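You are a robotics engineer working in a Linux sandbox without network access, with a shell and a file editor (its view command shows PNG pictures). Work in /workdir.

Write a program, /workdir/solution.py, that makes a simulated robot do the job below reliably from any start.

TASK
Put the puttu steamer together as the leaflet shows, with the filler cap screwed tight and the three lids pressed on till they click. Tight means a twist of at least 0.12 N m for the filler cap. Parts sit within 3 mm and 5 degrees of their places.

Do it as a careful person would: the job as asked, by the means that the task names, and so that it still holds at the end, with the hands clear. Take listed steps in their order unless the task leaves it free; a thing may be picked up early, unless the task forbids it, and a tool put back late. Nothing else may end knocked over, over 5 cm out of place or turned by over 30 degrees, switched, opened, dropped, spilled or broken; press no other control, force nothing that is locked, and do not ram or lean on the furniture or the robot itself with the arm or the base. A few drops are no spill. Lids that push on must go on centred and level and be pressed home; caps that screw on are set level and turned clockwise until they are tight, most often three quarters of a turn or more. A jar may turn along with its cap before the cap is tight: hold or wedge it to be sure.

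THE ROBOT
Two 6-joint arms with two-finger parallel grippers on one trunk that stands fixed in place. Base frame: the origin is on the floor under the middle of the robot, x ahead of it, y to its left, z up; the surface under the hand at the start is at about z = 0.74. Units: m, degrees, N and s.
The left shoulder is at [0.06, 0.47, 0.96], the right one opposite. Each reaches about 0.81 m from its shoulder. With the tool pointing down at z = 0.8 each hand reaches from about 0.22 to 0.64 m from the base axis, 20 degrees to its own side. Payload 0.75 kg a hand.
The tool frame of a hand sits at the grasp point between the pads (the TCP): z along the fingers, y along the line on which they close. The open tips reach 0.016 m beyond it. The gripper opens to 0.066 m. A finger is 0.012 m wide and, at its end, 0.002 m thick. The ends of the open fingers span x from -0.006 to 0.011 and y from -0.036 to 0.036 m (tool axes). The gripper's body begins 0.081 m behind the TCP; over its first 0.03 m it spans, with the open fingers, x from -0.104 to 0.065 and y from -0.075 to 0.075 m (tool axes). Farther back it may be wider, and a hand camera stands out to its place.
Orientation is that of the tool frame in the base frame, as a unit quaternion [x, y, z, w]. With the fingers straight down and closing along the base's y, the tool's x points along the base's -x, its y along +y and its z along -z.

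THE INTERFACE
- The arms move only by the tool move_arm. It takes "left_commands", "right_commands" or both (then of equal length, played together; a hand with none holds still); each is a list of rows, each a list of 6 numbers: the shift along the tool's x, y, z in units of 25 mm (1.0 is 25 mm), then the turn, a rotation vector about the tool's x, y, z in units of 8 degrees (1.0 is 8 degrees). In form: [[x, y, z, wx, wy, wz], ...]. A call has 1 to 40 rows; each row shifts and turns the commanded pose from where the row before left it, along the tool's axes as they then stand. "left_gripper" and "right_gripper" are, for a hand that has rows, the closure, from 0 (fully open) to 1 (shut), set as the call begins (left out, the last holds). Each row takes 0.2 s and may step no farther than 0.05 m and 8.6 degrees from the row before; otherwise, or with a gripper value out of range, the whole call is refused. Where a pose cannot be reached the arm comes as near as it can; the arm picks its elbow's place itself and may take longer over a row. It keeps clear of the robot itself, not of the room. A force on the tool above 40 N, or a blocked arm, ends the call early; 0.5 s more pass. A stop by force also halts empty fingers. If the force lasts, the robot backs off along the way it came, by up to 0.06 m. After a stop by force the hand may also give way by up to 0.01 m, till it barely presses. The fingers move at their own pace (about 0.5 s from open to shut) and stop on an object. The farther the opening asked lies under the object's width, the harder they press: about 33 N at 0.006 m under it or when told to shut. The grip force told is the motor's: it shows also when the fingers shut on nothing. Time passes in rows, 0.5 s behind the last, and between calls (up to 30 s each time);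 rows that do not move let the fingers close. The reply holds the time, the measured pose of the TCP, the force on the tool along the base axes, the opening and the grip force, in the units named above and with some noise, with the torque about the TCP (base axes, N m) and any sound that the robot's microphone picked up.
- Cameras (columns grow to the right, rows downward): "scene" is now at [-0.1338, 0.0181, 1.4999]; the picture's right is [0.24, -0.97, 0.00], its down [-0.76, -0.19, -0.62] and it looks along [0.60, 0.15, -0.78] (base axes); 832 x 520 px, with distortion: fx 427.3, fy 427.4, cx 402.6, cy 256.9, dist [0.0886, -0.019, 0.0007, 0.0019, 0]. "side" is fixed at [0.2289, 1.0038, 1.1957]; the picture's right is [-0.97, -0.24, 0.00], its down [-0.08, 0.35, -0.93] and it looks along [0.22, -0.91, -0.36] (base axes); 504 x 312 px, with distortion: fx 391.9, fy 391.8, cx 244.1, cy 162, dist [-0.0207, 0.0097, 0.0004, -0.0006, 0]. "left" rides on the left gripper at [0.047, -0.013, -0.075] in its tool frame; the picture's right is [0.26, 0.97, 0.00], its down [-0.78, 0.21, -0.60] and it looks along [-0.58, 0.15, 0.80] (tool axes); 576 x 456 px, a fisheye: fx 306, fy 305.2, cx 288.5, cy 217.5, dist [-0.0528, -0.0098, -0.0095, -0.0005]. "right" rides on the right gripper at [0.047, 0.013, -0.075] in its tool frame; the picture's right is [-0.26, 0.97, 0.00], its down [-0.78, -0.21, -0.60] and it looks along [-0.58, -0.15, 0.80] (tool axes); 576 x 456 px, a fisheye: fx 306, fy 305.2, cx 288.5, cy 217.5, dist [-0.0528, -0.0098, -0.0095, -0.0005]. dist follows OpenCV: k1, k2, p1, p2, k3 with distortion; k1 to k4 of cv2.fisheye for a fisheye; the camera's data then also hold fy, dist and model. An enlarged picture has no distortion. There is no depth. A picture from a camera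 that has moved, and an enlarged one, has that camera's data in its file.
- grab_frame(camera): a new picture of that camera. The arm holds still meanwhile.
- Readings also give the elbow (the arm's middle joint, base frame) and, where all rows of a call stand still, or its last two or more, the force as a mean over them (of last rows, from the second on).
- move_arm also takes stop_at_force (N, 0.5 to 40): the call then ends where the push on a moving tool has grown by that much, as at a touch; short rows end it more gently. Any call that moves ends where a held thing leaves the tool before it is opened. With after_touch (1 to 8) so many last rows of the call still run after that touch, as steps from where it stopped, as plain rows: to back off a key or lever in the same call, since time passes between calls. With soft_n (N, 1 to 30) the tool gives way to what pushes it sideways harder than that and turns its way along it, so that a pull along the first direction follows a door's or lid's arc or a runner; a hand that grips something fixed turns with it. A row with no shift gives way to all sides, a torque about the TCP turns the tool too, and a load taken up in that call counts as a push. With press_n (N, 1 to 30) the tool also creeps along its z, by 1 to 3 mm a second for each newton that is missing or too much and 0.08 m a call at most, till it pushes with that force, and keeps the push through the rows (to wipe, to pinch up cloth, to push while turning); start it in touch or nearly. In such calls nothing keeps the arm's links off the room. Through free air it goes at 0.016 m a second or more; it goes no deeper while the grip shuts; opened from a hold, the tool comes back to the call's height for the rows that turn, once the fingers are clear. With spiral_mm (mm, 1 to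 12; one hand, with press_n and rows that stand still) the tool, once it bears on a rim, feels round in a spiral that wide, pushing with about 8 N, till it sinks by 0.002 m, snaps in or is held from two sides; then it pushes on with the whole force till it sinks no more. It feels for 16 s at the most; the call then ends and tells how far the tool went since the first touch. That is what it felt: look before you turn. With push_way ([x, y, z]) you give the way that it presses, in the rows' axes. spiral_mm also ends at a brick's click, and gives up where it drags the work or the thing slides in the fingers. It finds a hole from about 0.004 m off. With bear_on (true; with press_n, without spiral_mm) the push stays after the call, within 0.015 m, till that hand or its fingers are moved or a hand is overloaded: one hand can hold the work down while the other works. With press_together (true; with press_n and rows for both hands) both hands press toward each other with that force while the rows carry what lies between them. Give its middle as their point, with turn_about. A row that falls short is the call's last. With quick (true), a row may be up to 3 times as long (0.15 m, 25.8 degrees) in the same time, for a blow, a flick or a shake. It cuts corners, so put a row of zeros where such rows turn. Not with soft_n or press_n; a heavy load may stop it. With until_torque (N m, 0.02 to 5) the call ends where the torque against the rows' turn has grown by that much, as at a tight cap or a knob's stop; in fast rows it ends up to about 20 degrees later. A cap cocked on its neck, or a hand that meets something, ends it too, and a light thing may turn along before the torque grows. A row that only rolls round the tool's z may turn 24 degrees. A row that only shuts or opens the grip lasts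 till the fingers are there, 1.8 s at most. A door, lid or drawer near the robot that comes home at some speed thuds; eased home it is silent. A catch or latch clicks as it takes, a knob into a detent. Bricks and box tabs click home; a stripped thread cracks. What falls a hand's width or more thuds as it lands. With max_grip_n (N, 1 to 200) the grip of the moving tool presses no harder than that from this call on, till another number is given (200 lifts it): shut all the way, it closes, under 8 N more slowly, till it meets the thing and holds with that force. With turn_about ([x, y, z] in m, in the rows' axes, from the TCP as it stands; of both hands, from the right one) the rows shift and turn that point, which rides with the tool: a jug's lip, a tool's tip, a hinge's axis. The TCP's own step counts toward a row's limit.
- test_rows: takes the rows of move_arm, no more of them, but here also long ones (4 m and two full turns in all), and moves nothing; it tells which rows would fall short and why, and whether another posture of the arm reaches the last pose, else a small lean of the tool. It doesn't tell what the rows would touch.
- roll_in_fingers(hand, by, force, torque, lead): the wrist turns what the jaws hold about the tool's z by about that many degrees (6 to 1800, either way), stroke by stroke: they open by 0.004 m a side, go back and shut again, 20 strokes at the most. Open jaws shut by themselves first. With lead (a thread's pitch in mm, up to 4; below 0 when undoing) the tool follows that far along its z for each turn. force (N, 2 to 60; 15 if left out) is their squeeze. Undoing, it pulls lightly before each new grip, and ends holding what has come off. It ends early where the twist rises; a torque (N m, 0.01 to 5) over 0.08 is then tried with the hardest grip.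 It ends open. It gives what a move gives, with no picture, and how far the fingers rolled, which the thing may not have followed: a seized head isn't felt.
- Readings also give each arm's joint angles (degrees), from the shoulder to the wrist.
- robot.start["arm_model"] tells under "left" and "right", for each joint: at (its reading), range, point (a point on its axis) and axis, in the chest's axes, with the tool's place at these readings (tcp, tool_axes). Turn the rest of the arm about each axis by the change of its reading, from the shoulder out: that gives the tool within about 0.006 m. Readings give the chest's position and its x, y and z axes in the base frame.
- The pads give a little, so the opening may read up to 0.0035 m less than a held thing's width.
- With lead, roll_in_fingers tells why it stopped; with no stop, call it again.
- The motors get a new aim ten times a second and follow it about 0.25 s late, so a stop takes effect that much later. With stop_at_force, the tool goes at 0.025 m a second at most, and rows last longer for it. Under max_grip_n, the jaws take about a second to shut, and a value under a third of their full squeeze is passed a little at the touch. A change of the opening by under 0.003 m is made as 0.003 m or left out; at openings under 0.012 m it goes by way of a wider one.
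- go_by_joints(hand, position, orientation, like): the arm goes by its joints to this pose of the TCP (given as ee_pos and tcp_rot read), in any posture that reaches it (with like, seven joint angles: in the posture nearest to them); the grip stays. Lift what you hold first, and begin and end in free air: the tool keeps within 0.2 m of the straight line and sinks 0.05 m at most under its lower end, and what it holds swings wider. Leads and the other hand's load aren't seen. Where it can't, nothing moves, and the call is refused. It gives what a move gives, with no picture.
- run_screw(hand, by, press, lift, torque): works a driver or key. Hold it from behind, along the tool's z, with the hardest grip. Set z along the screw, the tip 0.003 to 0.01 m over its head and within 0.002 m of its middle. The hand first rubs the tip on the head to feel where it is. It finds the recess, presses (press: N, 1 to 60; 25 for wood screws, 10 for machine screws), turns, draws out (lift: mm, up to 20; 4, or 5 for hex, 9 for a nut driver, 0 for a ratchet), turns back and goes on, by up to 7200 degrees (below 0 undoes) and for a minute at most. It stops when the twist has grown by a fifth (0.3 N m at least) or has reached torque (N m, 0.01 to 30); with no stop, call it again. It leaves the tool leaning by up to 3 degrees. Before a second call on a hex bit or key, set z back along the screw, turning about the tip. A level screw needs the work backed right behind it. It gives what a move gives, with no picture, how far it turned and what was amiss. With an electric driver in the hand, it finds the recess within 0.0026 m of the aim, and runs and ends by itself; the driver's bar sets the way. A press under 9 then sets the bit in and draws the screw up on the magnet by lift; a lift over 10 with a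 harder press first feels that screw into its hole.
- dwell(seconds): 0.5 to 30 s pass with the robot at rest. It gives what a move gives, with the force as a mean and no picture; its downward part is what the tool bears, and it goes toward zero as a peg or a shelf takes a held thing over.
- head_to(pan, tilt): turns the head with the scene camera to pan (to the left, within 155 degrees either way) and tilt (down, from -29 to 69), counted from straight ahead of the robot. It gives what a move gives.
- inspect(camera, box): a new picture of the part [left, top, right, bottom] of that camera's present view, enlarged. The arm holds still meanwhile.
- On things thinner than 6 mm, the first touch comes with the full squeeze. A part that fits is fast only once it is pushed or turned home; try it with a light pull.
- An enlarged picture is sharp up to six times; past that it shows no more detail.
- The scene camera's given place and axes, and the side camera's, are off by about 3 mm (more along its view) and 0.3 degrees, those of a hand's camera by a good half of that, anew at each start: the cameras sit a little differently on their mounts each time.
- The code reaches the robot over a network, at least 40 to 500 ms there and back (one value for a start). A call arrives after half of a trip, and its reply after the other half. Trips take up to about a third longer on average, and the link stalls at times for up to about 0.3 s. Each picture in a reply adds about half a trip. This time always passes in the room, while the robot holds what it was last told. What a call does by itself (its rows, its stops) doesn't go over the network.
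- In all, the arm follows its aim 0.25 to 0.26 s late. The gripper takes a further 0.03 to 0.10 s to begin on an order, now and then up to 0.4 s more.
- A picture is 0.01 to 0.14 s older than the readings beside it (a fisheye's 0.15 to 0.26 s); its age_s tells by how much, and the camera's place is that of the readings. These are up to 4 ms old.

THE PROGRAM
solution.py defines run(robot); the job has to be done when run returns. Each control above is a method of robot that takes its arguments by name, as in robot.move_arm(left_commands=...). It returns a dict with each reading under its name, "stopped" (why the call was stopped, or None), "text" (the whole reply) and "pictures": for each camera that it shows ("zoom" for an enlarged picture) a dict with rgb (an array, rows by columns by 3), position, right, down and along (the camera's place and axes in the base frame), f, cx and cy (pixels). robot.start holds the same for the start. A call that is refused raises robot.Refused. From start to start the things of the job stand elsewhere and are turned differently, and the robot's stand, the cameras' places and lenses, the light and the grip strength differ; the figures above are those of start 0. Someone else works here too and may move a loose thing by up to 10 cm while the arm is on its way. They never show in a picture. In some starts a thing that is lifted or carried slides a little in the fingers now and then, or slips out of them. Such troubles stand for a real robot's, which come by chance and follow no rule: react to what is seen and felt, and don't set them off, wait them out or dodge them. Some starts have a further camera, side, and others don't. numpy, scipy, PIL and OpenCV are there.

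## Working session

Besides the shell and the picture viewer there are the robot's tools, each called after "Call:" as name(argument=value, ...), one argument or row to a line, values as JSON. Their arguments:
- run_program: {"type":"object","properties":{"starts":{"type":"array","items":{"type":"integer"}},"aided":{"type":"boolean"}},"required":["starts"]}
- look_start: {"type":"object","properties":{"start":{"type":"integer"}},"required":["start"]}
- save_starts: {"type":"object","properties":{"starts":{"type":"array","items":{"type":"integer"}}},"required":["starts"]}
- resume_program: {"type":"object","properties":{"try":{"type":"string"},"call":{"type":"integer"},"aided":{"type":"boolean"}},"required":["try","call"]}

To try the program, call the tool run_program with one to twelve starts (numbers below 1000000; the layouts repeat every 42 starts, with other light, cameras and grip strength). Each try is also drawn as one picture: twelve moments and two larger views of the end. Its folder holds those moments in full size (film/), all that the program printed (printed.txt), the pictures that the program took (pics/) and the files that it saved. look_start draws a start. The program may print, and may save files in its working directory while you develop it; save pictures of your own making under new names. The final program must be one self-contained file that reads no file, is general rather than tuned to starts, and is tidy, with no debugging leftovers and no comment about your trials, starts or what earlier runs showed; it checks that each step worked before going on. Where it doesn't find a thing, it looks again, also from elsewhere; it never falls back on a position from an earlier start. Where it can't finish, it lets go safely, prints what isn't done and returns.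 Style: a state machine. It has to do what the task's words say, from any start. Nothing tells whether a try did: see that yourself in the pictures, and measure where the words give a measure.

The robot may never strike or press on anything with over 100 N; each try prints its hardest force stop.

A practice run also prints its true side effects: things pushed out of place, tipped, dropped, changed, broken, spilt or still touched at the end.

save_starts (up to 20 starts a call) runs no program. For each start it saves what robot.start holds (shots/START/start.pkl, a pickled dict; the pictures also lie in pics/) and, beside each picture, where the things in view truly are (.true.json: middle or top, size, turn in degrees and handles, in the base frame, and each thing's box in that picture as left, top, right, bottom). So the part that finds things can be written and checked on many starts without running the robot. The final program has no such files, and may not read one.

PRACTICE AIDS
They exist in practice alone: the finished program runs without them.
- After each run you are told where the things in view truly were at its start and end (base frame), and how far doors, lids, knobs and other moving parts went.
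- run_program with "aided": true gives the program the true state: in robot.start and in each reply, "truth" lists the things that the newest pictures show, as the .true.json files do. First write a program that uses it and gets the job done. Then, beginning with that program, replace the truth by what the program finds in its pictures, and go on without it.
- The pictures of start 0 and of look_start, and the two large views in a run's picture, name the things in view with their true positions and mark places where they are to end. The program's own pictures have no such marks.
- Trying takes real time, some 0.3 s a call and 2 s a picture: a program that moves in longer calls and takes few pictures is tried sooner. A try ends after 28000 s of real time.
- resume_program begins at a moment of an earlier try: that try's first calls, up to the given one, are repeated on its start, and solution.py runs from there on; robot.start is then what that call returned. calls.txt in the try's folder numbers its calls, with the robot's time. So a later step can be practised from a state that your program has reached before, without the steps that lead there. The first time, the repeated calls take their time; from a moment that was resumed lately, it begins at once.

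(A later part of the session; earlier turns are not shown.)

Call:
run_program(
  starts=[125,126,127,128,130,131,132,133,134,135,136,137],
)

```text
start 125: the program ran to its end; ended at 748 s after 358 calls; force stops 0; side effects: none; picture: runs/042_start125/film.png
truly, at the start (base frame, m): puttu pot middle [0.433, 0.167, 0.794], turned 90.0 degrees; nozzle plate middle [0.46, 0.385, 0.774], turned -75.0 degrees; sealing ring middle [0.287, 0.458, 0.755], turned 90.0 degrees; puttu tube middle [0.507, 0.007, 0.827], turned 90.0 degrees; coir sleeve middle [0.397, 0.007, 0.777], turned 90.0 degrees; stemmed sieve middle [0.522, 0.555, 0.814], turned -45.0 degrees; sealing ring middle [0.287, 0.368, 0.755], turned 90.0 degrees; puttu tube middle [0.507, -0.088, 0.827], turned 90.0 degrees; coir sleeve middle [0.397, -0.088, 0.777], turned 90.0 degrees; stemmed sieve middle [0.411, 0.566, 0.814], turned -108.0 degrees; sealing ring middle [0.286, 0.278, 0.755], turned 90.0 degrees; puttu tube middle [0.5, -0.207, 0.827], turned 163.0 degrees; coir sleeve middle [0.403, -0.23, 0.777], turned 89.0 degrees; stemmed sieve middle [0.284, 0.547, 0.814], turned 149.0 degrees; filler cap middle [0.267, 0.144, 0.759], turned 33.0 degrees; tube lid middle [0.279, 0.074, 0.765], turned -177.0 degrees
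truly, at the end (base frame, m): puttu pot middle [0.436, 0.167, 0.794], turned 97.0 degrees; nozzle plate middle [0.435, 0.166, 0.852], turned -65.0 degrees; sealing ring middle [0.393, 0.196, 0.843], turned 63.0 degrees; puttu tube middle [0.482, 0.187, 0.922], turned 104.0 degrees; coir sleeve middle [0.371, -0.022, 0.777], turned 94.0 degrees; stemmed sieve middle [0.522, 0.555, 0.814], turned -45.0 degrees; sealing ring middle [0.483, 0.188, 0.843], turned 64.0 degrees; puttu tube middle [0.403, 0.054, 0.779], turned 78.0 degrees; coir sleeve middle [0.397, -0.088, 0.777], turned 90.0 degrees; stemmed sieve middle [0.411, 0.566, 0.814], turned -108.0 degrees; sealing ring middle [0.431, 0.114, 0.843], turned 98.0 degrees; puttu tube middle [0.432, 0.114, 0.922], turned -102.0 degrees; coir sleeve middle [0.403, -0.23, 0.777], turned 89.0 degrees; stemmed sieve middle [0.284, 0.547, 0.814], turned 149.0 degrees; filler cap middle [0.435, 0.166, 0.873], turned 118.0 degrees; tube lid middle [0.279, 0.074, 0.765], turned -177.0 degrees
approach: something has been moved
approach: the ring is not where it was
carry: the left arm was stopped: stopped in row 8 (left hand): the held thing left the tool; the commanded pose is now the measured one
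choose: no way to bring a tube to its place
choose: no way to bring a tube to its place
choose: no way to bring a tube to its place
choose: no way to bring a tube to its place
choose: no way to bring a tube to its place
choose: no way to bring a tube to its place
choose: no way to bring a tube to its place
choose: no way to bring a tube to its place
choose: no way to bring a tube to its place
choose: no way to bring a tube to its place
Not done: tube 3, sleeve 1, sleeve 2, sleeve 3, sieve 1, sieve 2, sieve 3, lid 1, lid 2, lid 3
todo [('tube', 2)] 10 wall 1672

start 126: the program ran to its end; ended at 1278 s after 528 calls; force stops 0; side effects: none; picture: runs/042_start126/film.png
truly, at the start (base frame, m): puttu pot middle [0.442, 0.128, 0.794], turned 90.0 degrees; nozzle plate middle [0.467, 0.346, 0.774], turned -75.0 degrees; sealing ring middle [0.294, 0.418, 0.755], turned 90.0 degrees; puttu tube middle [0.553, -0.045, 0.827], turned -80.0 degrees; coir sleeve middle [0.407, -0.032, 0.777], turned 90.0 degrees; stemmed sieve middle [0.538, 0.524, 0.814], turned -74.0 degrees; sealing ring middle [0.306, 0.328, 0.755], turned 175.0 degrees; puttu tube middle [0.517, -0.127, 0.827], turned 90.0 degrees; coir sleeve middle [0.426, -0.13, 0.777], turned -176.0 degrees; stemmed sieve middle [0.444, 0.538, 0.814], turned 5.0 degrees; sealing ring middle [0.294, 0.238, 0.755], turned 90.0 degrees; puttu tube middle [0.53, -0.276, 0.827], turned 45.0 degrees; coir sleeve middle [0.428, -0.265, 0.777], turned -129.0 degrees; stemmed sieve middle [0.301, 0.5, 0.814], turned 70.0 degrees; filler cap middle [0.286, 0.167, 0.759], turned 113.0 degrees; tube lid middle [0.287, 0.014, 0.765], turned 64.0 degrees
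truly, at the end (base frame, m): puttu pot middle [0.438, 0.129, 0.794], turned 88.0 degrees; nozzle plate middle [0.436, 0.13, 0.852], turned -84.0 degrees; sealing ring middle [0.487, 0.135, 0.843], turned 66.0 degrees; puttu tube middle [0.488, 0.135, 0.922], turned -73.0 degrees; coir sleeve middle [0.488, 0.136, 0.917], turned 86.0 degrees; stemmed sieve middle [0.406, 0.17, 0.922], turned -67.0 degrees; sealing ring middle [0.416, 0.082, 0.843], turned 150.0 degrees; puttu tube middle [0.415, 0.082, 0.922], turned 126.0 degrees; coir sleeve middle [0.416, 0.082, 0.917], turned -100.0 degrees; stemmed sieve middle [0.415, 0.081, 0.922], turned 51.0 degrees; sealing ring middle [0.405, 0.172, 0.843], turned 106.0 degrees; puttu tube middle [0.405, 0.171, 0.922], turned 131.0 degrees; coir sleeve middle [0.406, 0.171, 0.917], turned -153.0 degrees; stemmed sieve middle [0.488, 0.136, 0.922], turned 135.0 degrees; filler cap middle [0.436, 0.13, 0.873], turned -149.0 degrees; tube lid middle [0.488, 0.135, 1.003], turned 100.0 degrees
The steamer is put together.
todo [] 0 wall 2502

start 127: the program ran to its end; ended at 1184 s after 540 calls; force stops 0; side effects: none; picture: runs/042_start127/film.png
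truly, at the start (base frame, m): puttu pot middle [0.492, 0.178, 0.794], turned 90.0 degrees; nozzle plate middle [0.498, 0.393, 0.774], turned 87.0 degrees; sealing ring middle [0.324, 0.481, 0.755], turned 113.0 degrees; puttu tube middle [0.611, 0.023, 0.827], turned 82.0 degrees; coir sleeve middle [0.457, 0.018, 0.777], turned 90.0 degrees; stemmed sieve middle [0.523, 0.554, 0.814], turned 96.0 degrees; sealing ring middle [0.344, 0.378, 0.755], turned 90.0 degrees; puttu tube middle [0.599, -0.062, 0.827], turned 90.0 degrees; coir sleeve middle [0.469, -0.056, 0.777], turned 87.0 degrees; stemmed sieve middle [0.454, 0.526, 0.814], turned 118.0 degrees; sealing ring middle [0.315, 0.29, 0.755], turned 8.0 degrees; puttu tube middle [0.578, -0.227, 0.827], turned -154.0 degrees; coir sleeve middle [0.415, -0.209, 0.777], turned -39.0 degrees; stemmed sieve middle [0.384, 0.564, 0.814], turned -169.0 degrees; filler cap middle [0.303, 0.165, 0.759], turned -95.0 degrees; tube lid middle [0.352, 0.018, 0.765], turned 90.0 degrees
truly, at the end (base frame, m): puttu pot middle [0.489, 0.182, 0.794], turned 91.0 degrees; nozzle plate middle [0.488, 0.183, 0.852], turned 57.0 degrees; sealing ring middle [0.534, 0.208, 0.843], turned 70.0 degrees; puttu tube middle [0.535, 0.208, 0.922], turned 80.0 degrees; coir sleeve middle [0.486, 0.131, 0.917], turned 97.0 degrees; stemmed sieve middle [0.443, 0.213, 0.922], turned -17.0 degrees; sealing ring middle [0.486, 0.132, 0.843], turned 68.0 degrees; puttu tube middle [0.486, 0.132, 0.922], turned 48.0 degrees; coir sleeve middle [0.535, 0.207, 0.917], turned 65.0 degrees; stemmed sieve middle [0.485, 0.131, 0.922], turned -55.0 degrees; sealing ring middle [0.444, 0.212, 0.843], turned 2.0 degrees; puttu tube middle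 [0.444, 0.213, 0.922], turned -57.0 degrees; coir sleeve middle [0.444, 0.212, 0.917], turned 20.0 degrees; stemmed sieve middle [0.535, 0.207, 0.922], turned -91.0 degrees; filler cap middle [0.488, 0.183, 0.873], turned 10.0 degrees; tube lid middle [0.535, 0.208, 1.003], turned 118.0 degrees
The steamer is put together.
todo [] 0 wall 2473

start 128: the program ran to its end; ended at 3766 s after 1542 calls; force stops 0; side effects: none; picture: runs/042_start128/film.png
truly, at the start (base frame, m): puttu pot middle [0.492, 0.178, 0.794], turned 90.0 degrees; nozzle plate middle [0.517, 0.396, 0.774], turned -75.0 degrees; sealing ring middle [0.313, 0.452, 0.755], turned 91.0 degrees; puttu tube middle [0.567, 0.018, 0.827], turned 90.0 degrees; coir sleeve middle [0.484, -0.011, 0.777], turned -148.0 degrees; stemmed sieve middle [0.576, 0.586, 0.814], turned -129.0 degrees; sealing ring middle [0.344, 0.378, 0.755], turned 90.0 degrees; puttu tube middle [0.65, -0.084, 0.815], turned -102.0 degrees; coir sleeve middle [0.331, 0.109, 0.777], turned -61.0 degrees; stemmed sieve middle [0.319, 0.523, 0.814], turned 155.0 degrees; sealing ring middle [0.344, 0.288, 0.755], turned 90.0 degrees; puttu tube middle [0.537, -0.216, 0.827], turned 76.0 degrees; coir sleeve middle [0.452, -0.105, 0.777], turned -170.0 degrees; stemmed sieve middle [0.5, 0.574, 0.814], turned 175.0 degrees; filler cap middle [0.305, 0.188, 0.759], turned -98.0 degrees; tube lid middle [0.374, 0.002, 0.765], turned 19.0 degrees
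truly, at the end (base frame, m): puttu pot middle [0.489, 0.182, 0.794], turned 88.0 degrees; nozzle plate middle [0.489, 0.182, 0.852], turned -76.0 degrees; sealing ring middle [0.539, 0.195, 0.843], turned 32.0 degrees; puttu tube middle [0.539, 0.195, 0.922], turned 105.0 degrees; coir sleeve middle [0.475, 0.131, 0.917], turned -93.0 degrees; stemmed sieve middle [0.316, 0.134, 0.768], turned 153.0 degrees; sealing ring middle [0.474, 0.131, 0.843], turned 70.0 degrees; puttu tube middle [0.475, 0.132, 0.922], turned -175.0 degrees; coir sleeve middle [0.538, 0.196, 0.917], turned 83.0 degrees; stemmed sieve middle [0.54, 0.194, 0.922], turned -2.0 degrees; sealing ring middle [0.452, 0.219, 0.843], turned 148.0 degrees; puttu tube middle [0.319, 0.115, 0.78], turned -8.0 degrees; coir sleeve middle [0.316, 0.075, 0.781], turned -4.0 degrees; stemmed sieve middle [0.476, 0.131, 0.922], turned 9.0 degrees; filler cap middle [0.489, 0.182, 0.873], turned 34.0 degrees; tube lid middle [0.539, 0.195, 1.003], turned 52.0 degrees
grasp: the left arm was stopped: stopped in row 6 (left hand): the held thing left the tool; the commanded pose is now the measured one
grasp: the fingers closed to 0 mm on the ring
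align: the left arm was stopped: stopped in row 10 (left hand): the held thing left the tool; the commanded pose is now the measured one
check: the ring doesn't sit in its place
check: the ring doesn't sit in its place
finish: the steamer doesn't look right
choose: no way to bring a tube to its place
choose: no way to bring a tube to its place
choose: no way to bring a tube to its place
choose: no way to bring a tube to its place
choose: no way to bring a tube to its place
choose: no way to bring a tube to its place
choose: no way to bring a tube to its place
choose: no way to bring a tube to its place
choose: no way to bring a tube to its place
choose: no way to bring a tube to its place
Not done: tube 3, sleeve 3, sieve 3, lid 3
todo [('tube', 2)] 4 wall 7358

start 130: the program ran to its end; ended at 1198 s after 549 calls; force stops 0; side effects: none; picture: runs/042_start130/film.png
truly, at the start (base frame, m): puttu pot middle [0.49, 0.18, 0.794], turned 89.0 degrees; nozzle plate middle [0.497, 0.402, 0.774], turned -7.0 degrees; sealing ring middle [0.334, 0.467, 0.755], turned -162.0 degrees; puttu tube middle [0.604, 0.022, 0.827], turned -42.0 degrees; coir sleeve middle [0.452, 0.021, 0.777], turned 89.0 degrees; stemmed sieve middle [0.574, 0.553, 0.814], turned 89.0 degrees; sealing ring middle [0.324, 0.381, 0.755], turned -158.0 degrees; puttu tube middle [0.559, -0.076, 0.827], turned 89.0 degrees; coir sleeve middle [0.461, -0.06, 0.777], turned -98.0 degrees; stemmed sieve middle [0.306, 0.546, 0.814], turned 86.0 degrees; sealing ring middle [0.345, 0.252, 0.755], turned -52.0 degrees; puttu tube middle [0.523, -0.222, 0.827], turned 89.0 degrees; coir sleeve middle [0.428, -0.223, 0.777], turned -9.0 degrees; stemmed sieve middle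 [0.368, 0.572, 0.814], turned 179.0 degrees; filler cap middle [0.365, 0.318, 0.759], turned -93.0 degrees; tube lid middle [0.309, 0.084, 0.765], turned -13.0 degrees
truly, at the end (base frame, m): puttu pot middle [0.49, 0.182, 0.794], turned 93.0 degrees; nozzle plate middle [0.489, 0.182, 0.852], turned -49.0 degrees; sealing ring middle [0.497, 0.13, 0.843], turned -113.0 degrees; puttu tube middle [0.498, 0.132, 0.922], turned -50.0 degrees; coir sleeve middle [0.498, 0.132, 0.917], turned 90.0 degrees; stemmed sieve middle [0.439, 0.197, 0.922], turned 49.0 degrees; sealing ring middle [0.528, 0.216, 0.843], turned 174.0 degrees; puttu tube middle [0.529, 0.215, 0.922], turned 160.0 degrees; coir sleeve middle [0.529, 0.214, 0.917], turned -109.0 degrees; stemmed sieve middle [0.499, 0.132, 0.922], turned -105.0 degrees; sealing ring middle [0.439, 0.198, 0.843], turned -106.0 degrees; puttu tube middle [0.44, 0.198, 0.922], turned 139.0 degrees; coir sleeve middle [0.44, 0.197, 0.917], turned -29.0 degrees; stemmed sieve middle [0.528, 0.215, 0.922], turned -109.0 degrees; filler cap middle [0.489, 0.182, 0.873], turned 54.0 degrees; tube lid middle [0.498, 0.132, 1.003], turned -102.0 degrees
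check: the ring doesn't sit in its place
lower: the sleeve sticks
The steamer is put together.
todo [] 0 wall 2473

start 131: the program ran to its end; ended at 1328 s after 636 calls; force stops 0; side effects: none; picture: runs/042_start131/film.png
truly, at the start (base frame, m): puttu pot middle [0.487, 0.11, 0.794], turned 92.0 degrees; nozzle plate middle [0.505, 0.328, 0.774], turned -73.0 degrees; sealing ring middle [0.383, 0.506, 0.755], turned -11.0 degrees; puttu tube middle [0.621, -0.053, 0.827], turned 5.0 degrees; coir sleeve middle [0.491, -0.057, 0.777], turned -43.0 degrees; stemmed sieve middle [0.55, 0.487, 0.814], turned 92.0 degrees; sealing ring middle [0.332, 0.305, 0.755], turned 92.0 degrees; puttu tube middle [0.562, -0.152, 0.827], turned 47.0 degrees; coir sleeve middle [0.449, -0.154, 0.777], turned -20.0 degrees; stemmed sieve middle [0.334, 0.393, 0.814], turned 179.0 degrees; sealing ring middle [0.299, 0.229, 0.755], turned 174.0 degrees; puttu tube middle [0.548, -0.263, 0.827], turned 48.0 degrees; coir sleeve middle [0.463, -0.241, 0.777], turned 92.0 degrees; stemmed sieve middle [0.309, 0.498, 0.814], turned 171.0 degrees; filler cap middle [0.362, 0.112, 0.759], turned 65.0 degrees; tube lid middle [0.318, -0.007, 0.765], turned -135.0 degrees
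truly, at the end (base frame, m): puttu pot middle [0.48, 0.112, 0.794], turned 95.0 degrees; nozzle plate middle [0.478, 0.112, 0.852], turned -73.0 degrees; sealing ring middle [0.467, 0.061, 0.843], turned 16.0 degrees; puttu tube middle [0.527, 0.127, 0.922], turned 52.0 degrees; coir sleeve middle [0.527, 0.127, 0.917], turned 43.0 degrees; stemmed sieve middle [0.44, 0.148, 0.922], turned 58.0 degrees; sealing ring middle [0.528, 0.128, 0.843], turned 3.0 degrees; puttu tube middle [0.466, 0.061, 0.922], turned 2.0 degrees; coir sleeve middle [0.465, 0.061, 0.917], turned 37.0 degrees; stemmed sieve middle [0.466, 0.06, 0.922], turned 26.0 degrees; sealing ring middle [0.441, 0.147, 0.843], turned 173.0 degrees; puttu tube middle [0.44, 0.148, 0.922], turned 45.0 degrees; coir sleeve middle [0.441, 0.148, 0.917], turned 179.0 degrees; stemmed sieve middle [0.528, 0.126, 0.922], turned 8.0 degrees; filler cap middle [0.478, 0.112, 0.873], turned 18.0 degrees; tube lid middle [0.527, 0.127, 1.003], turned -108.0 degrees
lower: the sleeve doesn't go down
lower: the sleeve doesn't go down
The steamer is put together.
todo [] 0 wall 2691

start 132: the program ran to its end; ended at 1086 s after 517 calls; force stops 0; side effects: none; picture: runs/042_start132/film.png
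truly, at the start (base frame, m): puttu pot middle [0.542, 0.228, 0.794], turned 90.0 degrees; nozzle plate middle [0.567, 0.446, 0.774], turned -75.0 degrees; sealing ring middle [0.392, 0.503, 0.755], turned 78.0 degrees; puttu tube middle [0.617, 0.068, 0.827], turned 90.0 degrees; coir sleeve middle [0.507, 0.068, 0.777], turned 90.0 degrees; stemmed sieve middle [0.617, 0.603, 0.814], turned 90.0 degrees; sealing ring middle [0.394, 0.428, 0.755], turned 90.0 degrees; puttu tube middle [0.619, -0.008, 0.827], turned 169.0 degrees; coir sleeve middle [0.507, -0.027, 0.777], turned 90.0 degrees; stemmed sieve middle [0.495, 0.613, 0.814], turned -79.0 degrees; sealing ring middle [0.375, 0.277, 0.755], turned 8.0 degrees; puttu tube middle [0.613, -0.145, 0.827], turned 110.0 degrees; coir sleeve middle [0.506, -0.181, 0.777], turned 138.0 degrees; stemmed sieve middle [0.41, 0.618, 0.814], turned -66.0 degrees; filler cap middle [0.402, 0.193, 0.759], turned 123.0 degrees; tube lid middle [0.396, 0.094, 0.765], turned 132.0 degrees
truly, at the end (base frame, m): puttu pot middle [0.536, 0.234, 0.794], turned 90.0 degrees; nozzle plate middle [0.536, 0.235, 0.852], turned -65.0 degrees; sealing ring middle [0.583, 0.258, 0.843], turned -5.0 degrees; puttu tube middle [0.582, 0.256, 0.922], turned 106.0 degrees; coir sleeve middle [0.582, 0.257, 0.917], turned 115.0 degrees; stemmed sieve middle [0.494, 0.265, 0.922], turned 46.0 degrees; sealing ring middle [0.531, 0.183, 0.843], turned 83.0 degrees; puttu tube middle [0.531, 0.183, 0.922], turned -166.0 degrees; coir sleeve middle [0.531, 0.183, 0.917], turned 155.0 degrees; stemmed sieve middle [0.531, 0.182, 0.922], turned 106.0 degrees; sealing ring middle [0.494, 0.265, 0.843], turned -45.0 degrees; puttu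 tube middle [0.493, 0.265, 0.922], turned 155.0 degrees; coir sleeve middle [0.494, 0.265, 0.917], turned 143.0 degrees; stemmed sieve middle [0.582, 0.256, 0.922], turned 119.0 degrees; filler cap middle [0.536, 0.235, 0.873], turned -158.0 degrees; tube lid middle [0.582, 0.256, 1.003], turned 47.0 degrees
check: the ring doesn't sit in its place
The steamer is put together.
todo [] 0 wall 2256

start 133: the program ran to its end; ended at 1239 s after 545 calls; force stops 0; side effects: none; picture: runs/042_start133/film.png
truly, at the start (base frame, m): puttu pot middle [0.492, 0.178, 0.794], turned 90.0 degrees; nozzle plate middle [0.517, 0.396, 0.774], turned -75.0 degrees; sealing ring middle [0.336, 0.561, 0.755], turned 159.0 degrees; puttu tube middle [0.62, 0.012, 0.827], turned -66.0 degrees; coir sleeve middle [0.457, 0.018, 0.777], turned 90.0 degrees; stemmed sieve middle [0.604, 0.539, 0.814], turned -5.0 degrees; sealing ring middle [0.313, 0.426, 0.755], turned -151.0 degrees; puttu tube middle [0.567, -0.077, 0.827], turned 90.0 degrees; coir sleeve middle [0.457, -0.077, 0.777], turned 90.0 degrees; stemmed sieve middle [0.487, 0.553, 0.814], turned 90.0 degrees; sealing ring middle [0.334, 0.254, 0.755], turned 111.0 degrees; puttu tube middle [0.588, -0.221, 0.827], turned -122.0 degrees; coir sleeve middle [0.457, -0.172, 0.777], turned 90.0 degrees; stemmed sieve middle [0.407, 0.553, 0.814], turned 90.0 degrees; filler cap middle [0.363, 0.171, 0.759], turned -143.0 degrees; tube lid middle [0.339, 0.08, 0.765], turned -108.0 degrees
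truly, at the end (base frame, m): puttu pot middle [0.488, 0.182, 0.794], turned 88.0 degrees; nozzle plate middle [0.489, 0.182, 0.852], turned -75.0 degrees; sealing ring middle [0.476, 0.132, 0.843], turned 60.0 degrees; puttu tube middle [0.539, 0.195, 0.922], turned -51.0 degrees; coir sleeve middle [0.539, 0.195, 0.917], turned 112.0 degrees; stemmed sieve middle [0.454, 0.219, 0.922], turned -39.0 degrees; sealing ring middle [0.539, 0.195, 0.843], turned 172.0 degrees; puttu tube middle [0.476, 0.132, 0.922], turned 140.0 degrees; coir sleeve middle [0.476, 0.131, 0.917], turned 166.0 degrees; stemmed sieve middle [0.476, 0.133, 0.922], turned -67.0 degrees; sealing ring middle [0.452, 0.219, 0.843], turned 114.0 degrees; puttu tube middle [0.453, 0.219, 0.922], turned -53.0 degrees; coir sleeve middle [0.453, 0.218, 0.917], turned 135.0 degrees; stemmed sieve middle [0.539, 0.196, 0.922], turned -67.0 degrees; filler cap middle [0.489, 0.182, 0.873], turned -58.0 degrees; tube lid middle [0.539, 0.195, 1.003], turned -174.0 degrees
approach: the sleeve is not where it was
The steamer is put together.
todo [] 0 wall 2463

start 134: the program ran to its end; ended at 1115 s after 533 calls; force stops 0; side effects: none; picture: runs/042_start134/film.png
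truly, at the start (base frame, m): puttu pot middle [0.542, 0.228, 0.794], turned 90.0 degrees; nozzle plate middle [0.548, 0.44, 0.774], turned -169.0 degrees; sealing ring middle [0.394, 0.518, 0.755], turned 90.0 degrees; puttu tube middle [0.617, 0.068, 0.827], turned 90.0 degrees; coir sleeve middle [0.483, 0.087, 0.777], turned -4.0 degrees; stemmed sieve middle [0.617, 0.603, 0.814], turned 90.0 degrees; sealing ring middle [0.394, 0.428, 0.755], turned 90.0 degrees; puttu tube middle [0.578, -0.007, 0.827], turned 91.0 degrees; coir sleeve middle [0.507, -0.027, 0.777], turned 90.0 degrees; stemmed sieve middle [0.537, 0.603, 0.814], turned 90.0 degrees; sealing ring middle [0.4, 0.296, 0.755], turned -93.0 degrees; puttu tube middle [0.652, -0.163, 0.827], turned -57.0 degrees; coir sleeve middle [0.501, -0.15, 0.777], turned -146.0 degrees; stemmed sieve middle [0.417, 0.593, 0.814], turned -139.0 degrees; filler cap middle [0.343, 0.154, 0.759], turned 62.0 degrees; tube lid middle [0.372, 0.074, 0.765], turned 101.0 degrees
truly, at the end (base frame, m): puttu pot middle [0.532, 0.233, 0.794], turned 82.0 degrees; nozzle plate middle [0.532, 0.234, 0.852], turned 151.0 degrees; sealing ring middle [0.507, 0.189, 0.843], turned 104.0 degrees; puttu tube middle [0.584, 0.236, 0.922], turned 101.0 degrees; coir sleeve middle [0.584, 0.236, 0.917], turned -23.0 degrees; stemmed sieve middle [0.507, 0.278, 0.922], turned 51.0 degrees; sealing ring middle [0.585, 0.235, 0.843], turned 63.0 degrees; puttu tube middle [0.507, 0.189, 0.922], turned 103.0 degrees; coir sleeve middle [0.507, 0.189, 0.917], turned 151.0 degrees; stemmed sieve middle [0.506, 0.188, 0.922], turned 51.0 degrees; sealing ring middle [0.505, 0.279, 0.843], turned -46.0 degrees; puttu tube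 middle [0.506, 0.279, 0.922], turned -15.0 degrees; coir sleeve middle [0.506, 0.278, 0.917], turned -145.0 degrees; stemmed sieve middle [0.585, 0.235, 0.922], turned 71.0 degrees; filler cap middle [0.532, 0.234, 0.873], turned 142.0 degrees; tube lid middle [0.584, 0.236, 1.003], turned 11.0 degrees
check: the ring doesn't sit in its place
The steamer is put together.
todo [] 0 wall 2236

start 135: the program ran to its end; ended at 1287 s after 569 calls; force stops 0; side effects: none; picture: runs/042_start135/film.png
truly, at the start (base frame, m): puttu pot middle [0.493, 0.181, 0.794], turned 90.0 degrees; nozzle plate middle [0.519, 0.399, 0.774], turned -75.0 degrees; sealing ring middle [0.327, 0.502, 0.755], turned 130.0 degrees; puttu tube middle [0.568, 0.02, 0.827], turned 90.0 degrees; coir sleeve middle [0.458, 0.021, 0.777], turned 90.0 degrees; stemmed sieve middle [0.588, 0.576, 0.814], turned -142.0 degrees; sealing ring middle [0.346, 0.381, 0.755], turned 90.0 degrees; puttu tube middle [0.589, -0.074, 0.827], turned -77.0 degrees; coir sleeve middle [0.348, 0.157, 0.777], turned -175.0 degrees; stemmed sieve middle [0.489, 0.556, 0.814], turned 90.0 degrees; sealing ring middle [0.345, 0.291, 0.755], turned 90.0 degrees; puttu tube middle [0.589, -0.195, 0.827], turned 179.0 degrees; coir sleeve middle [0.433, -0.214, 0.777], turned -83.0 degrees; stemmed sieve middle [0.314, 0.587, 0.814], turned -122.0 degrees; filler cap middle [0.296, 0.093, 0.759], turned -36.0 degrees; tube lid middle [0.473, -0.091, 0.765], turned -126.0 degrees
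truly, at the end (base frame, m): puttu pot middle [0.485, 0.177, 0.794], turned 91.0 degrees; nozzle plate middle [0.483, 0.176, 0.852], turned -71.0 degrees; sealing ring middle [0.532, 0.193, 0.843], turned 84.0 degrees; puttu tube middle [0.532, 0.193, 0.922], turned 99.0 degrees; coir sleeve middle [0.473, 0.125, 0.917], turned 115.0 degrees; stemmed sieve middle [0.445, 0.209, 0.922], turned 167.0 degrees; sealing ring middle [0.472, 0.125, 0.843], turned 52.0 degrees; puttu tube middle [0.473, 0.126, 0.922], turned -37.0 degrees; coir sleeve middle [0.531, 0.194, 0.917], turned 34.0 degrees; stemmed sieve middle [0.473, 0.126, 0.922], turned 149.0 degrees; sealing ring middle [0.443, 0.21, 0.843], turned 55.0 degrees; puttu tube middle [0.444, 0.21, 0.922], turned -133.0 degrees; coir sleeve middle [0.445, 0.209, 0.917], turned -55.0 degrees; stemmed sieve middle [0.532, 0.192, 0.922], turned -54.0 degrees; filler cap middle [0.483, 0.176, 0.873], turned 139.0 degrees; tube lid middle [0.473, 0.126, 1.003], turned -117.0 degrees
grasp: the left arm doesn't reach there
lower: the sleeve doesn't go down
lower: the sleeve doesn't go down
lower: the right arm didn't get where it was sent
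lower: the sleeve doesn't go down
The steamer is put together.
todo [] 0 wall 2552

start 136: the program ran to its end; ended at 1243 s after 604 calls; force stops 0; side effects: none; picture: runs/042_start136/film.png
truly, at the start (base frame, m): puttu pot middle [0.493, 0.067, 0.794], turned 91.0 degrees; nozzle plate middle [0.515, 0.285, 0.774], turned -74.0 degrees; sealing ring middle [0.341, 0.355, 0.755], turned 91.0 degrees; puttu tube middle [0.548, -0.095, 0.827], turned 16.0 degrees; coir sleeve middle [0.46, -0.093, 0.777], turned 91.0 degrees; stemmed sieve middle [0.587, 0.439, 0.814], turned 99.0 degrees; sealing ring middle [0.342, 0.265, 0.755], turned 91.0 degrees; puttu tube middle [0.607, -0.174, 0.827], turned -176.0 degrees; coir sleeve middle [0.519, -0.197, 0.777], turned -4.0 degrees; stemmed sieve middle [0.482, 0.442, 0.814], turned 91.0 degrees; sealing ring middle [0.343, 0.175, 0.755], turned 91.0 degrees; puttu tube middle [0.552, -0.283, 0.827], turned -98.0 degrees; coir sleeve middle [0.456, -0.32, 0.777], turned 10.0 degrees; stemmed sieve middle [0.32, 0.427, 0.814], turned -130.0 degrees; filler cap middle [0.339, 0.02, 0.759], turned -56.0 degrees; tube lid middle [0.347, -0.105, 0.765], turned 148.0 degrees
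truly, at the end (base frame, m): puttu pot middle [0.473, 0.094, 0.794], turned 92.0 degrees; nozzle plate middle [0.474, 0.095, 0.852], turned -81.0 degrees; sealing ring middle [0.525, 0.104, 0.843], turned -13.0 degrees; puttu tube middle [0.527, 0.103, 0.922], turned 56.0 degrees; coir sleeve middle [0.527, 0.103, 0.917], turned 107.0 degrees; stemmed sieve middle [0.442, 0.135, 0.922], turned 69.0 degrees; sealing ring middle [0.456, 0.047, 0.843], turned -180.0 degrees; puttu tube middle [0.456, 0.046, 0.922], turned -138.0 degrees; coir sleeve middle [0.456, 0.047, 0.917], turned -14.0 degrees; stemmed sieve middle [0.455, 0.045, 0.922], turned 171.0 degrees; sealing ring middle [0.442, 0.135, 0.843], turned 125.0 degrees; puttu tube middle [0.441, 0.135, 0.922], turned -39.0 degrees; coir sleeve middle [0.441, 0.135, 0.917], turned 107.0 degrees; stemmed sieve middle [0.526, 0.104, 0.922], turned 70.0 degrees; filler cap middle [0.474, 0.095, 0.873], turned -28.0 degrees; tube lid middle [0.527, 0.103, 1.003], turned 178.0 degrees
The steamer is put together.
todo [] 0 wall 2487

start 137: the program ran to its end; ended at 1350 s after 568 calls; force stops 0; side effects: none; picture: runs/042_start137/film.png
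truly, at the start (base frame, m): puttu pot middle [0.492, 0.178, 0.794], turned 90.0 degrees; nozzle plate middle [0.514, 0.412, 0.774], turned 171.0 degrees; sealing ring middle [0.327, 0.429, 0.755], turned 59.0 degrees; puttu tube middle [0.567, 0.018, 0.827], turned 90.0 degrees; coir sleeve middle [0.457, 0.018, 0.777], turned 90.0 degrees; stemmed sieve middle [0.59, 0.573, 0.814], turned -58.0 degrees; sealing ring middle [0.322, 0.291, 0.755], turned -14.0 degrees; puttu tube middle [0.608, -0.064, 0.827], turned 23.0 degrees; coir sleeve middle [0.479, -0.082, 0.777], turned 86.0 degrees; stemmed sieve middle [0.472, 0.573, 0.814], turned -31.0 degrees; sealing ring middle [0.339, 0.106, 0.755], turned -91.0 degrees; puttu tube middle [0.602, -0.16, 0.827], turned -51.0 degrees; coir sleeve middle [0.436, -0.186, 0.777], turned -11.0 degrees; stemmed sieve middle [0.376, 0.587, 0.814], turned 74.0 degrees; filler cap middle [0.321, 0.208, 0.759], turned -159.0 degrees; tube lid middle [0.352, 0.018, 0.765], turned 90.0 degrees
truly, at the end (base frame, m): puttu pot middle [0.491, 0.184, 0.794], turned 83.0 degrees; nozzle plate middle [0.492, 0.185, 0.852], turned 166.0 degrees; sealing ring middle [0.542, 0.199, 0.843], turned 16.0 degrees; puttu tube middle [0.543, 0.199, 0.922], turned 105.0 degrees; coir sleeve middle [0.542, 0.199, 0.917], turned 105.0 degrees; stemmed sieve middle [0.456, 0.221, 0.922], turned -102.0 degrees; sealing ring middle [0.456, 0.221, 0.843], turned 73.0 degrees; puttu tube middle [0.48, 0.134, 0.922], turned 158.0 degrees; coir sleeve middle [0.48, 0.133, 0.917], turned 161.0 degrees; stemmed sieve middle [0.48, 0.134, 0.922], turned 25.0 degrees; sealing ring middle [0.48, 0.136, 0.843], turned -62.0 degrees; puttu tube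 middle [0.455, 0.222, 0.922], turned -6.0 degrees; coir sleeve middle [0.456, 0.221, 0.917], turned 74.0 degrees; stemmed sieve middle [0.543, 0.2, 0.922], turned 139.0 degrees; filler cap middle [0.492, 0.185, 0.873], turned 42.0 degrees; tube lid middle [0.543, 0.199, 1.003], turned 112.0 degrees
carry: the left arm was stopped: stopped in row 7 (left hand): the held thing left the tool; the commanded pose is now the measured one
check: the ring doesn't sit in its place
The steamer is put together.
todo [] 0 wall 2773
```

```bash
cd /workdir; n=$(grep -n "state choose \[('lid', 2)" runs/042_start128/log.txt | head -1 | cut -d: -f1); sed -n "$n,+62p" runs/042_start128/log.txt | grep -v "pose lid" | cut -c1-190
```

```text
 560 1118.4 state choose [('lid', 2)] left cpu 175 wall 2292
 560 1118.4 plans [(2.3, 'right', array([ 0.41, -0.22,  0.75]), 20)]
 560 1118.4 state approach [('lid', 2)] right cpu 176 wall 2292
 562 1127.8 followed 0.28 True [26.92 -6.42 95.29 -3.27 88.61 63.1 ] [ 0.04  0.02 -0.29 -0.04  0.13 -0.3 ] [ 68.63 -38.32  42.43  -7.93  12.32 -93.07] [ 3.57 -1.99  2.21 -0.41  0.64 -4.84] [
 564 1132.2 followed 0.28 True [33.62 52.61 65.48  3.99 81.81 11.56] [ 0.24 -0.08  0.16 -0.08  0.08  0.33] [ 57.44  58.11 -28.13   5.02 -10.22  71.16] [ 1.56  1.58 -0.76  0.14 -0.28  1.93] [
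 565 1132.2 look True 0 0.92/138 lid 0.92/138 u 0.7 low:
 565 1132.2 state grasp [('lid', 2)] right cpu 176 wall 2310
 566 1135.5 followed 0.045 True [33.63 56.5  66.02  4.11 77.41 11.18] [ 0.21  0.01 -0.    0.1  -0.11 -0.1 ] [ 0.25  3.81  0.7   0.03 -4.31 -0.05] [ 0.    0.45  0.03  0.01 -0.48 -0.04] [ 0.15
 567 1137.0 settle [-0.8   1.79 -0.68] [ 0.25  0.   -0.05] [ 0.39  0.   -0.32] [ 0.16 -0.01 -0.41]
 568 1138.6 settle [-1.71 -0.29 -2.36] [0.09 0.   0.28] [0.23 0.   0.66] [ 0.01 -0.02 -0.01]
 569 1140.2 settle [-1.23  0.01 -2.74] [ 0.09  0.36 -0.02] [ 0.26  1.27 -0.18] [ 0.03  0.52 -0.17]
 570 1141.4 grasp lid 0.0143 [ 0.47  0.28 -0.63 -0.27  0.29 -0.2 ]
 571 1143.8 followed 0.05 True [33.63 53.8  65.03  4.04 81.48 11.73] [ 0.01  0.08  0.03  0.04  0.   -0.08] [ 0.   -3.18 -0.39 -0.06  3.57  0.3 ] [ 0.   -0.37 -0.08 -0.01  0.45  0.04] [-0.05 
 571 1143.8 state carry [('lid', 2)] right cpu 176 wall 2323
 571 1143.8 way 0.0798 [53.1  69.24 40.63 10.15 87.85 30.58] 0.0
 572 1146.7 followed 0.18 True [53.1  66.49 40.07 10.13 91.1  31.21] [-0.29 -0.13  0.35 -0.16 -0.23 -0.32] [ 19.49  12.77 -24.93   6.13   9.63  19.4 ] [ 1.5   0.98 -1.92  0.47  0.74  1.49] [
 572 1146.7 state align [('lid', 2)] right cpu 176 wall 2327
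 574 1146.7 look True 0 0.94/121 lid 0.94/121 | 0.84/169 lid 0.84/169 u 0.5 low:
 574 1146.7 seen [-2.13  2.18 30.56] 0.5826 [-0.1  -0.13  0.1   0.22  0.47  0.07]
 575 1150.0 followed 0.03 True [53.14 67.8  41.65 10.1  87.2  30.52] [ 0.1  -0.53  0.34  0.13 -0.02 -0.04] [-0.25  1.18  1.93 -0.19 -4.13 -1.01] [-0.03  0.15  0.21 -0.02 -0.49 -0.12] [-0.18 
 575 1150.0 state lower [('lid', 2)] right cpu 177 wall 2335
 576 1152.0 followed 0.03 False [53.14 68.86 41.68 10.11 86.69 30.42] [ 0.16  0.29 -0.02 -0.18 -0.02  0.03] [ 0.1   0.53  0.37  0.13 -0.54 -0.14] [ 0.03  0.13  0.09  0.03 -0.13 -0.04] [ 0.16
 576 1152.0 lower -2.0 [1.19 0.41 0.6 ] [1.  2.7 0.9]
 576 1152.0 state release [('lid', 2)] right cpu 177 wall 2340
 579 1156.8 followed 0.07 True [52.96 65.35 40.66 10.3  91.13 31.18] [ 0.04  0.33 -0.47 -0.02  0.42  0.22] [ 0.   -3.22 -0.84 -0.02  3.99  0.78] [ 0.   -0.5  -0.22 -0.    0.7   0.14] [-0.1  
 579 1156.8 state choose [('lid', 2)] right cpu 177 wall 2346
 579 1156.8 plans [(0.3, 'left', array([ 0.33, -0.05,  0.75]), 20)]
 579 1156.8 state approach [('lid', 2)] left cpu 177 wall 2346
 581 1162.2 followed 0.28 True [-24.37  -5.3   93.94  -0.7   91.84 -59.89] [ 0.51  0.04  0.03  0.03 -0.37  0.19] [-77.3  -70.3   52.83 -10.97   1.03 -90.87] [-3.6  -3.27  2.46 -0.51  0.05 -4
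 583 1173.4 followed 0.28 True [-64.69  53.06  64.81   8.87  42.17 149.33] [-0.22 -0.18  0.09  0.19 -0.16 -0.09] [-91.68  59.66 -30.74  12.14 -46.25  85.93] [ 0.01  1.84 -0.41  0.21 -1.4  -0
 584 1173.4 look True 0 0.92/135 lid 0.92/135 u 0.4 low:
 584 1173.4 state grasp [('lid', 2)] left cpu 183 wall 2368
 585 1176.6 followed 0.045 True [-64.74  56.91  65.37   9.99  37.86 147.82] [ 0.05  0.17 -0.15 -0.02  0.31  0.1 ] [-0.27  3.66  0.66  1.31 -4.47 -1.6 ] [ 0.    0.45  0.03  0.13 -0.46 -0.17] 
 586 1177.9 grasp lid 0.0143 [-0.18 -0.7   1.55 -0.29 -0.12 -0.03]
 587 1180.4 followed 0.05 True [-64.78  53.59  65.11   9.18  41.04 148.89] [-0.05  0.03  0.07  0.11  0.08  0.01] [ 0.   -3.15 -0.43 -0.9   3.49  1.2 ] [ 0.   -0.37 -0.08 -0.1   0.44  0.14] [
 587 1180.4 state carry [('lid', 2)] left cpu 183 wall 2377
 587 1180.4 way 0.1506 [-36.27  18.18  80.38   8.2   61.6  147.61] 0.0
 588 1185.7 followed 0.18 True [-50.62  23.17  57.68   6.61  78.55 153.66] [ 0.19  0.14 -0.11 -0.12 -0.29  0.27] [ 14.12 -30.4   -7.37  -2.46  37.59   4.78] [ 0.66 -1.42 -0.34 -0.11  1.76  0
 589 1188.2 followed 0.18 True [-36.27  17.55  74.69   7.68  67.81 148.94] [-0.19  0.04 -0.23 -0.15  0.27  0.07] [ 14.54  -5.48  16.91   0.95 -11.03  -4.44] [ 1.19 -0.45  1.38  0.08 -0.9  -0
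 589 1188.2 state align [('lid', 2)] left cpu 185 wall 2388
 591 1188.2 look True 0 0.82/848 lid 0.83/121 tube 0.00/0 | 0.89/1935 lid 0.85/123 tube 0.95/229 u 3.8 low:pot 0.37/118
 591 1188.2 look True 1 0.82/849 lid 0.83/123 tube 0.00/0 | 0.89/1932 lid 0.83/123 tube 0.96/228 u 2.7 low:pot 0.40/119
 591 1188.2 look True 3 0.84/851 lid 0.85/123 tube 0.00/0 | 0.89/1946 lid 0.82/123 tube 0.96/229 u 2.8 low:pot 0.52/121
 591 1188.2 seen [ 2.75 -0.78 33.38] 1.8355 [ 1.15 -0.22 -0.91  0.84  1.24  0.3 ]
 592 1202.0 followed 0.03 True [-34.96  37.96  44.85   4.41  99.49 154.29] [-0.01  0.39 -0.63 -0.02  0.08  0.21] [  1.11  20.45 -30.08  -3.42  31.95   5.42] [ 0.08  1.89 -2.83 -0.15  2.71  0
 593 1203.6 settle [ 1.63 -1.35 -0.11] [-0.02  0.34 -0.54] [-0.04  1.19 -0.92] [-0.    0.03 -0.06]
 593 1203.6 state hook [('lid', 2)] left cpu 195 wall 2422
 594 1206.0 followed 0.02 False [-34.96  37.66  47.55   4.35  97.11 153.97] [-0.   -0.01 -0.17 -0.08  0.33 -0.02] [-0.01  0.05  2.14 -0.09 -2.04 -0.11] [-0.    0.01  0.25 -0.01 -0.25 -0.01] 
 594 1206.0 hook [-0.37 -5.72  3.49] [ 0.68 -0.11 -0.98 -0.02 -0.16 -0.05] [ 3.6 -3.2  1.1]
 595 1208.2 followed 0.02 False [-35.02  35.68  50.74   4.32  95.91 153.75] [ 0.04  0.09 -0.06 -0.08  0.27  0.06] [-0.06 -1.99  3.02 -0.11 -0.87 -0.24] [-0.01 -0.33  0.5  -0.02 -0.14 -0.04] 
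 595 1208.2 hook [0.23 2.18 4.81] [ 0.49 -0.43  0.34 -0.1  -0.29 -0.01] [-0.2  0.3 -2.1]
 596 1211.3 followed 0.02 False [-35.76  18.03  79.73   6.66  63.07 147.93] [ 0.04  0.14 -0.36 -0.02  0.43 -0.05] [ -0.7  -17.57  28.93   2.26 -32.58  -5.76] [-0.05 -0.88  1.51  0.24 -1.86 -
 596 1211.3 hook [ 0.04  3.07 -4.61] [-0.31 -0.2  -0.63 -0.1  -0.18 -0.17] [ 1.1 -0.8 -0.7]
 597 1213.3 followed 0.02 False [-35.73  18.59  78.98   6.64  63.24 148.  ] [-0.01 -0.12 -0.12 -0.05 -0.03 -0.15] [ 0.07  0.71 -1.11 -0.05  0.6   0.01] [ 0.02  0.18 -0.28 -0.01  0.15  0.  ] 
 597 1213.3 hook [ 0.37  0.53 -5.68] [-0.23  0.46 -1.66  0.24  0.18 -0.13] [-0.8  0.7 -2. ]
 597 1213.3 state press [('lid', 2)] left cpu 195 wall 2451
 598 1214.7 press 6 [0.26 0.49 0.1 ] [ 1.8 -1.8  8.1] 
 599 1216.1 press 12 [ 0.03  0.76 -0.41] [ 1.6 -0.1 15.2] 
 600 1217.5 HEARD heard: snap
 600 1217.5 press 17 [-0.05  0.82 -0.74] [ 4.5 -2.1 21.2] snap
 600 1217.5 state fastened [('lid', 2)] left cpu 195 wall 2473
 600 1217.5 state release [] left cpu 195 wall 2473
 603 1221.8 followed 0.07 True [-35.58  18.25  72.85   5.83  70.05 149.04] [ 0.03  0.37 -0.38 -0.16  0.01  0.15] [ 0.   -0.61 -6.4  -0.44  6.91  1.21] [ 0.   -0.05 -1.13 -0.06  1.17  0.2 ] [
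```

```bash
cd /workdir; grep -n "TROUBLE\|HEARD\|STOPPED" runs/042_start125/log.txt | cut -c1-170 | head -12; n=$(grep -n "STOPPED" runs/042_start125/log.txt | head -1 | cut -d: -f1); sed -n "$((n-10)),+60p" runs/042_start125/log.txt | grep -v "confirm" | cut -c1-150
```

```text
72:  60   91.6 TROUBLE something has been moved
130: 120  207.5 STOPPED stopped in row 26 (left hand): the torque grew by the amount asked; the commanded pose is now the measured one
155: 137  228.7 TROUBLE the ring is not where it was
306: 236  415.2 STOPPED stopped in row 8 (left hand): the held thing left the tool; the commanded pose is now the measured one
307: 236  415.2 TROUBLE the left arm was stopped: stopped in row 8 (left hand): the held thing left the tool; the commanded pose is now the measured one
404: 286  533.1 TROUBLE no way to bring a tube to its place
411: 295  557.0 TROUBLE no way to bring a tube to its place
417: 302  557.0 TROUBLE no way to bring a tube to its place
423: 309  557.0 TROUBLE no way to bring a tube to its place
429: 316  557.0 TROUBLE no way to bring a tube to its place
435: 323  557.0 TROUBLE no way to bring a tube to its place
441: 330  557.0 TROUBLE no way to bring a tube to its place
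 108  176.9 followed 0.02 True [ -37.95   41.19   69.2    -1.37   70.77 -164.8 ] [-0.01  0.03  0.06 -0.06  0.12 -0.01] [-0.02 -0.24  0.5  -0.14 -0.34 
 109  178.2 grasp cap 0.024 [ 0.22 -0.83  0.49 -0.09 -0.18 -0.07]
 109  178.2 state screw [('cap', 0)] left cpu 20 wall 382
 111  186.4 stroke False 139.6558 [-0.34 -0.03  1.5 ] [-0.1   0.21  0.07] [ 0.9 -0.3  4.3]
 111  186.4 state regrip [('cap', 0)] left cpu 20 wall 416
 116  193.0 look True 0 0.95/1300 cap 0.91/110 plate 0.96/643 u 1.4 low:
 116  193.0 regrip [ 0.16 -0.13  1.48]
 117  195.5 followed 0.02 True [ -37.93   41.27   69.39   -1.32   70.51 -164.77] [ 0.05  0.1  -0.14  0.05  0.37 -0.03] [ 0.03  0.08 -0.02 -0.16  0.32 
 118  196.8 grasp cap 0.0248 [ 0.08 -0.9   0.16 -0.24 -0.22 -0.06]
 118  196.8 state screw [('cap', 0)] left cpu 20 wall 434
 120  207.5 STOPPED stopped in row 26 (left hand): the torque grew by the amount asked; the commanded pose is now the measured one
 120  207.5 stroke True 78.9513 [-1.15 -0.77 -0.36] [ 0.   -0.2  -0.15] [-2.1  2.1 -0.6]
 120  207.5 state tighten [('cap', 0)] left cpu 20 wall 479
 122  210.0 tighten 80.6033 [-1.11 -0.77 -0.59] [-0.08 -0.09  0.12] [-1.7 -0.4  8.7]
 123  211.1 tighten 85.4455 [-0.34 -0.34 -0.65] [-0.14 -0.12  0.06] [-1.4  1.5  9.6]
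 124  212.1 tighten 89.1787 [-0.09 -0.23 -0.96] [-0.12 -0.11  0.11] [-3.7  3.2 10.1]
 125  213.2 tighten 92.7141 [-0.2  -0.18 -1.35] [0.17 0.1  0.15] [ 0.5  0.  11.3]
 126  214.2 tighten 95.9803 [-0.15 -0.11 -1.46] [0.13 0.18 0.23] [ 3.1 -2.6 10.5]
 127  215.2 tighten 100.21 [-0.23 -0.11 -1.58] [0.19 0.09 0.21] [ 2.2 -2.9 10.9]
 128  216.3 tighten 103.7659 [-0.09 -0.14 -1.67] [0.02 0.16 0.25] [ 2.4 -1.7 10.2]
 128  216.3 state fastened [('cap', 0)] left cpu 20 wall 510
 128  216.3 state release [('ring', 0)] left cpu 20 wall 510
 131  220.4 followed 0.07 True [-38.01  38.96  66.37  -1.11  75.55 103.51] [-0.01  0.83 -0.13  0.02  0.29  0.49] [ 0.   -2.34 -3.55 -0.01  5.89  0.02]
 132  221.7 state check [('ring', 0)] left cpu 20 wall 519
 134  221.7 look True 0 0.95/1026 plate 0.97/515 | 0.94/1054 plate 0.93/646 u 2.2 low:
 134  221.7 pose cap 0.8885 169
 134  221.7 look True 0 0.94/1106 cap 0.83/79 plate 0.97/515 | 0.95/1144 cap 0.95/90 plate 0.93/646 u 1.0 low:
 134  221.7 CHECK cap [-0.24  0.01  0.04] 0.7512
 134  221.7 state choose [('ring', 0)] left cpu 22 wall 525
 134  221.7 plans [(1.4, 'left', array([0.29, 0.46, 0.75]), 0)]
 134  221.7 state approach [('ring', 0)] left cpu 22 wall 526
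 136  228.7 followed 0.28 True [ -7.46  14.38 131.74  -1.27  35.19 137.56] [-0.16 -0.13  0.18 -0.02 -0.05  0.08] [ 30.54 -23.71  65.23  -0.18 -40.05  
 137  228.7 look False 0 0.32/222 ring 0.00/166 u 2.2 low:ring 0.00/166
 137  228.7 look False 1 0.32/222 ring 0.00/166 u 2.2 low:ring 0.00/166
 137  228.7 look False 3 0.34/209 ring 0.00/153 u 2.3 low:ring 0.00/153
 137  228.7 TROUBLE the ring is not where it was
 137  228.7 state recover [('ring', 0)] left cpu 23 wall 536
 139  232.9 followed 0.07 True [ -7.34   4.39 128.17  -1.24  48.75 137.47] [ 0.07 -0.11 -0.04 -0.04  0.11  0.17] [ -0.   -10.12  -3.4   -0.01  13.51  
 139  232.9 state review [('ring', 0)] left cpu 23 wall 540
 141  236.9 followed 0.28 True [25.56 -4.98 94.2  -1.26 92.01 55.57] [ 0.03 -0.1  -0.06  0.05 -0.04  0.17] [ 32.96  -9.47 -34.    -0.02  43.4  -81.74]
 142  236.9 look True 0 0.94/1262 plate 0.92/745 u 0.4 low:
 149  236.9 look False 0 0.72/785 ring 0.00/221 u 1.0 low:ring 0.00/221
 149  236.9 look False 1 0.72/785 ring 0.00/221 u 1.1 low:ring 0.00/221
 149  236.9 look False 3 0.73/786 ring 0.06/222 u 2.8 low:ring 0.06/222
 149  236.9 lost ring [0.29 0.46 0.75] 0.0382 202
 149  236.9 state resume [('ring', 0)] left cpu 26 wall 560
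 149  236.9 state choose [('ring', 0)] left cpu 26 wall 560
 149  236.9 plans [(1.3, 'left', array([0.29, 0.37, 0.75]), 0)]
 149  236.9 state approach [('ring', 0)] left cpu 27 wall 560
 151  246.4 followed 0.28 True [-25.87  18.45 125.67  -1.34  37.14 109.22] [ 0.12  0.06 -0.25  0.19  0.34 -0.04] [-51.38  23.33  31.43  -0.07 -54.87  
 152  246.4 pose ring 0.8544 170
 152  246.4 look True 0 0.88/225 ring 0.86/170 u 1.2 low:
 152  246.4 state grasp [('ring', 0)] left cpu 27 wall 568
 153  249.7 followed 0.045 True [-25.83  25.47 126.5   -1.36  29.26 109.26] [ 0.17  0.01 -0.04 -0.05 -0.14  0.16] [ 0.16  7.09  0.58  0.18 -7.55  0.01
 154  250.9 grasp ring 0.0053 [-0.66 -0.02  0.46  0.19  0.13 -0.07]
 155  253.4 followed 0.05 True [-25.97  19.57 125.84  -1.15  36.01 109.01] [ 0.1   0.03  0.03 -0.16 -0.01  0.37] [ 0.   -5.92 -0.63 -0.02  6.55  0.03]
 155  253.4 state carry [('ring', 0)] left cpu 27 wall 576
 155  253.4 way 1.2287 [-35.94  51.35  52.36  -1.22  77.65 136.63] 0.0204
 156  257.8 followed 0.18 True [-36.03  36.21  55.7   -1.22  89.46 136.55] [ 0.24 -0.14 -0.01  0.08 -0.2   0.24] [ -9.96  16.67 -70.11  -0.23  53.44  
 157  260.7 followed 0.18 True [-35.94  50.05  49.45  -1.22  81.86 136.63] [ 0.03  0.02 -0.16 -0.07  0.09 -0.15] [ 0.33 13.69 -6.27  0.08 -7.8   0.33]
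```

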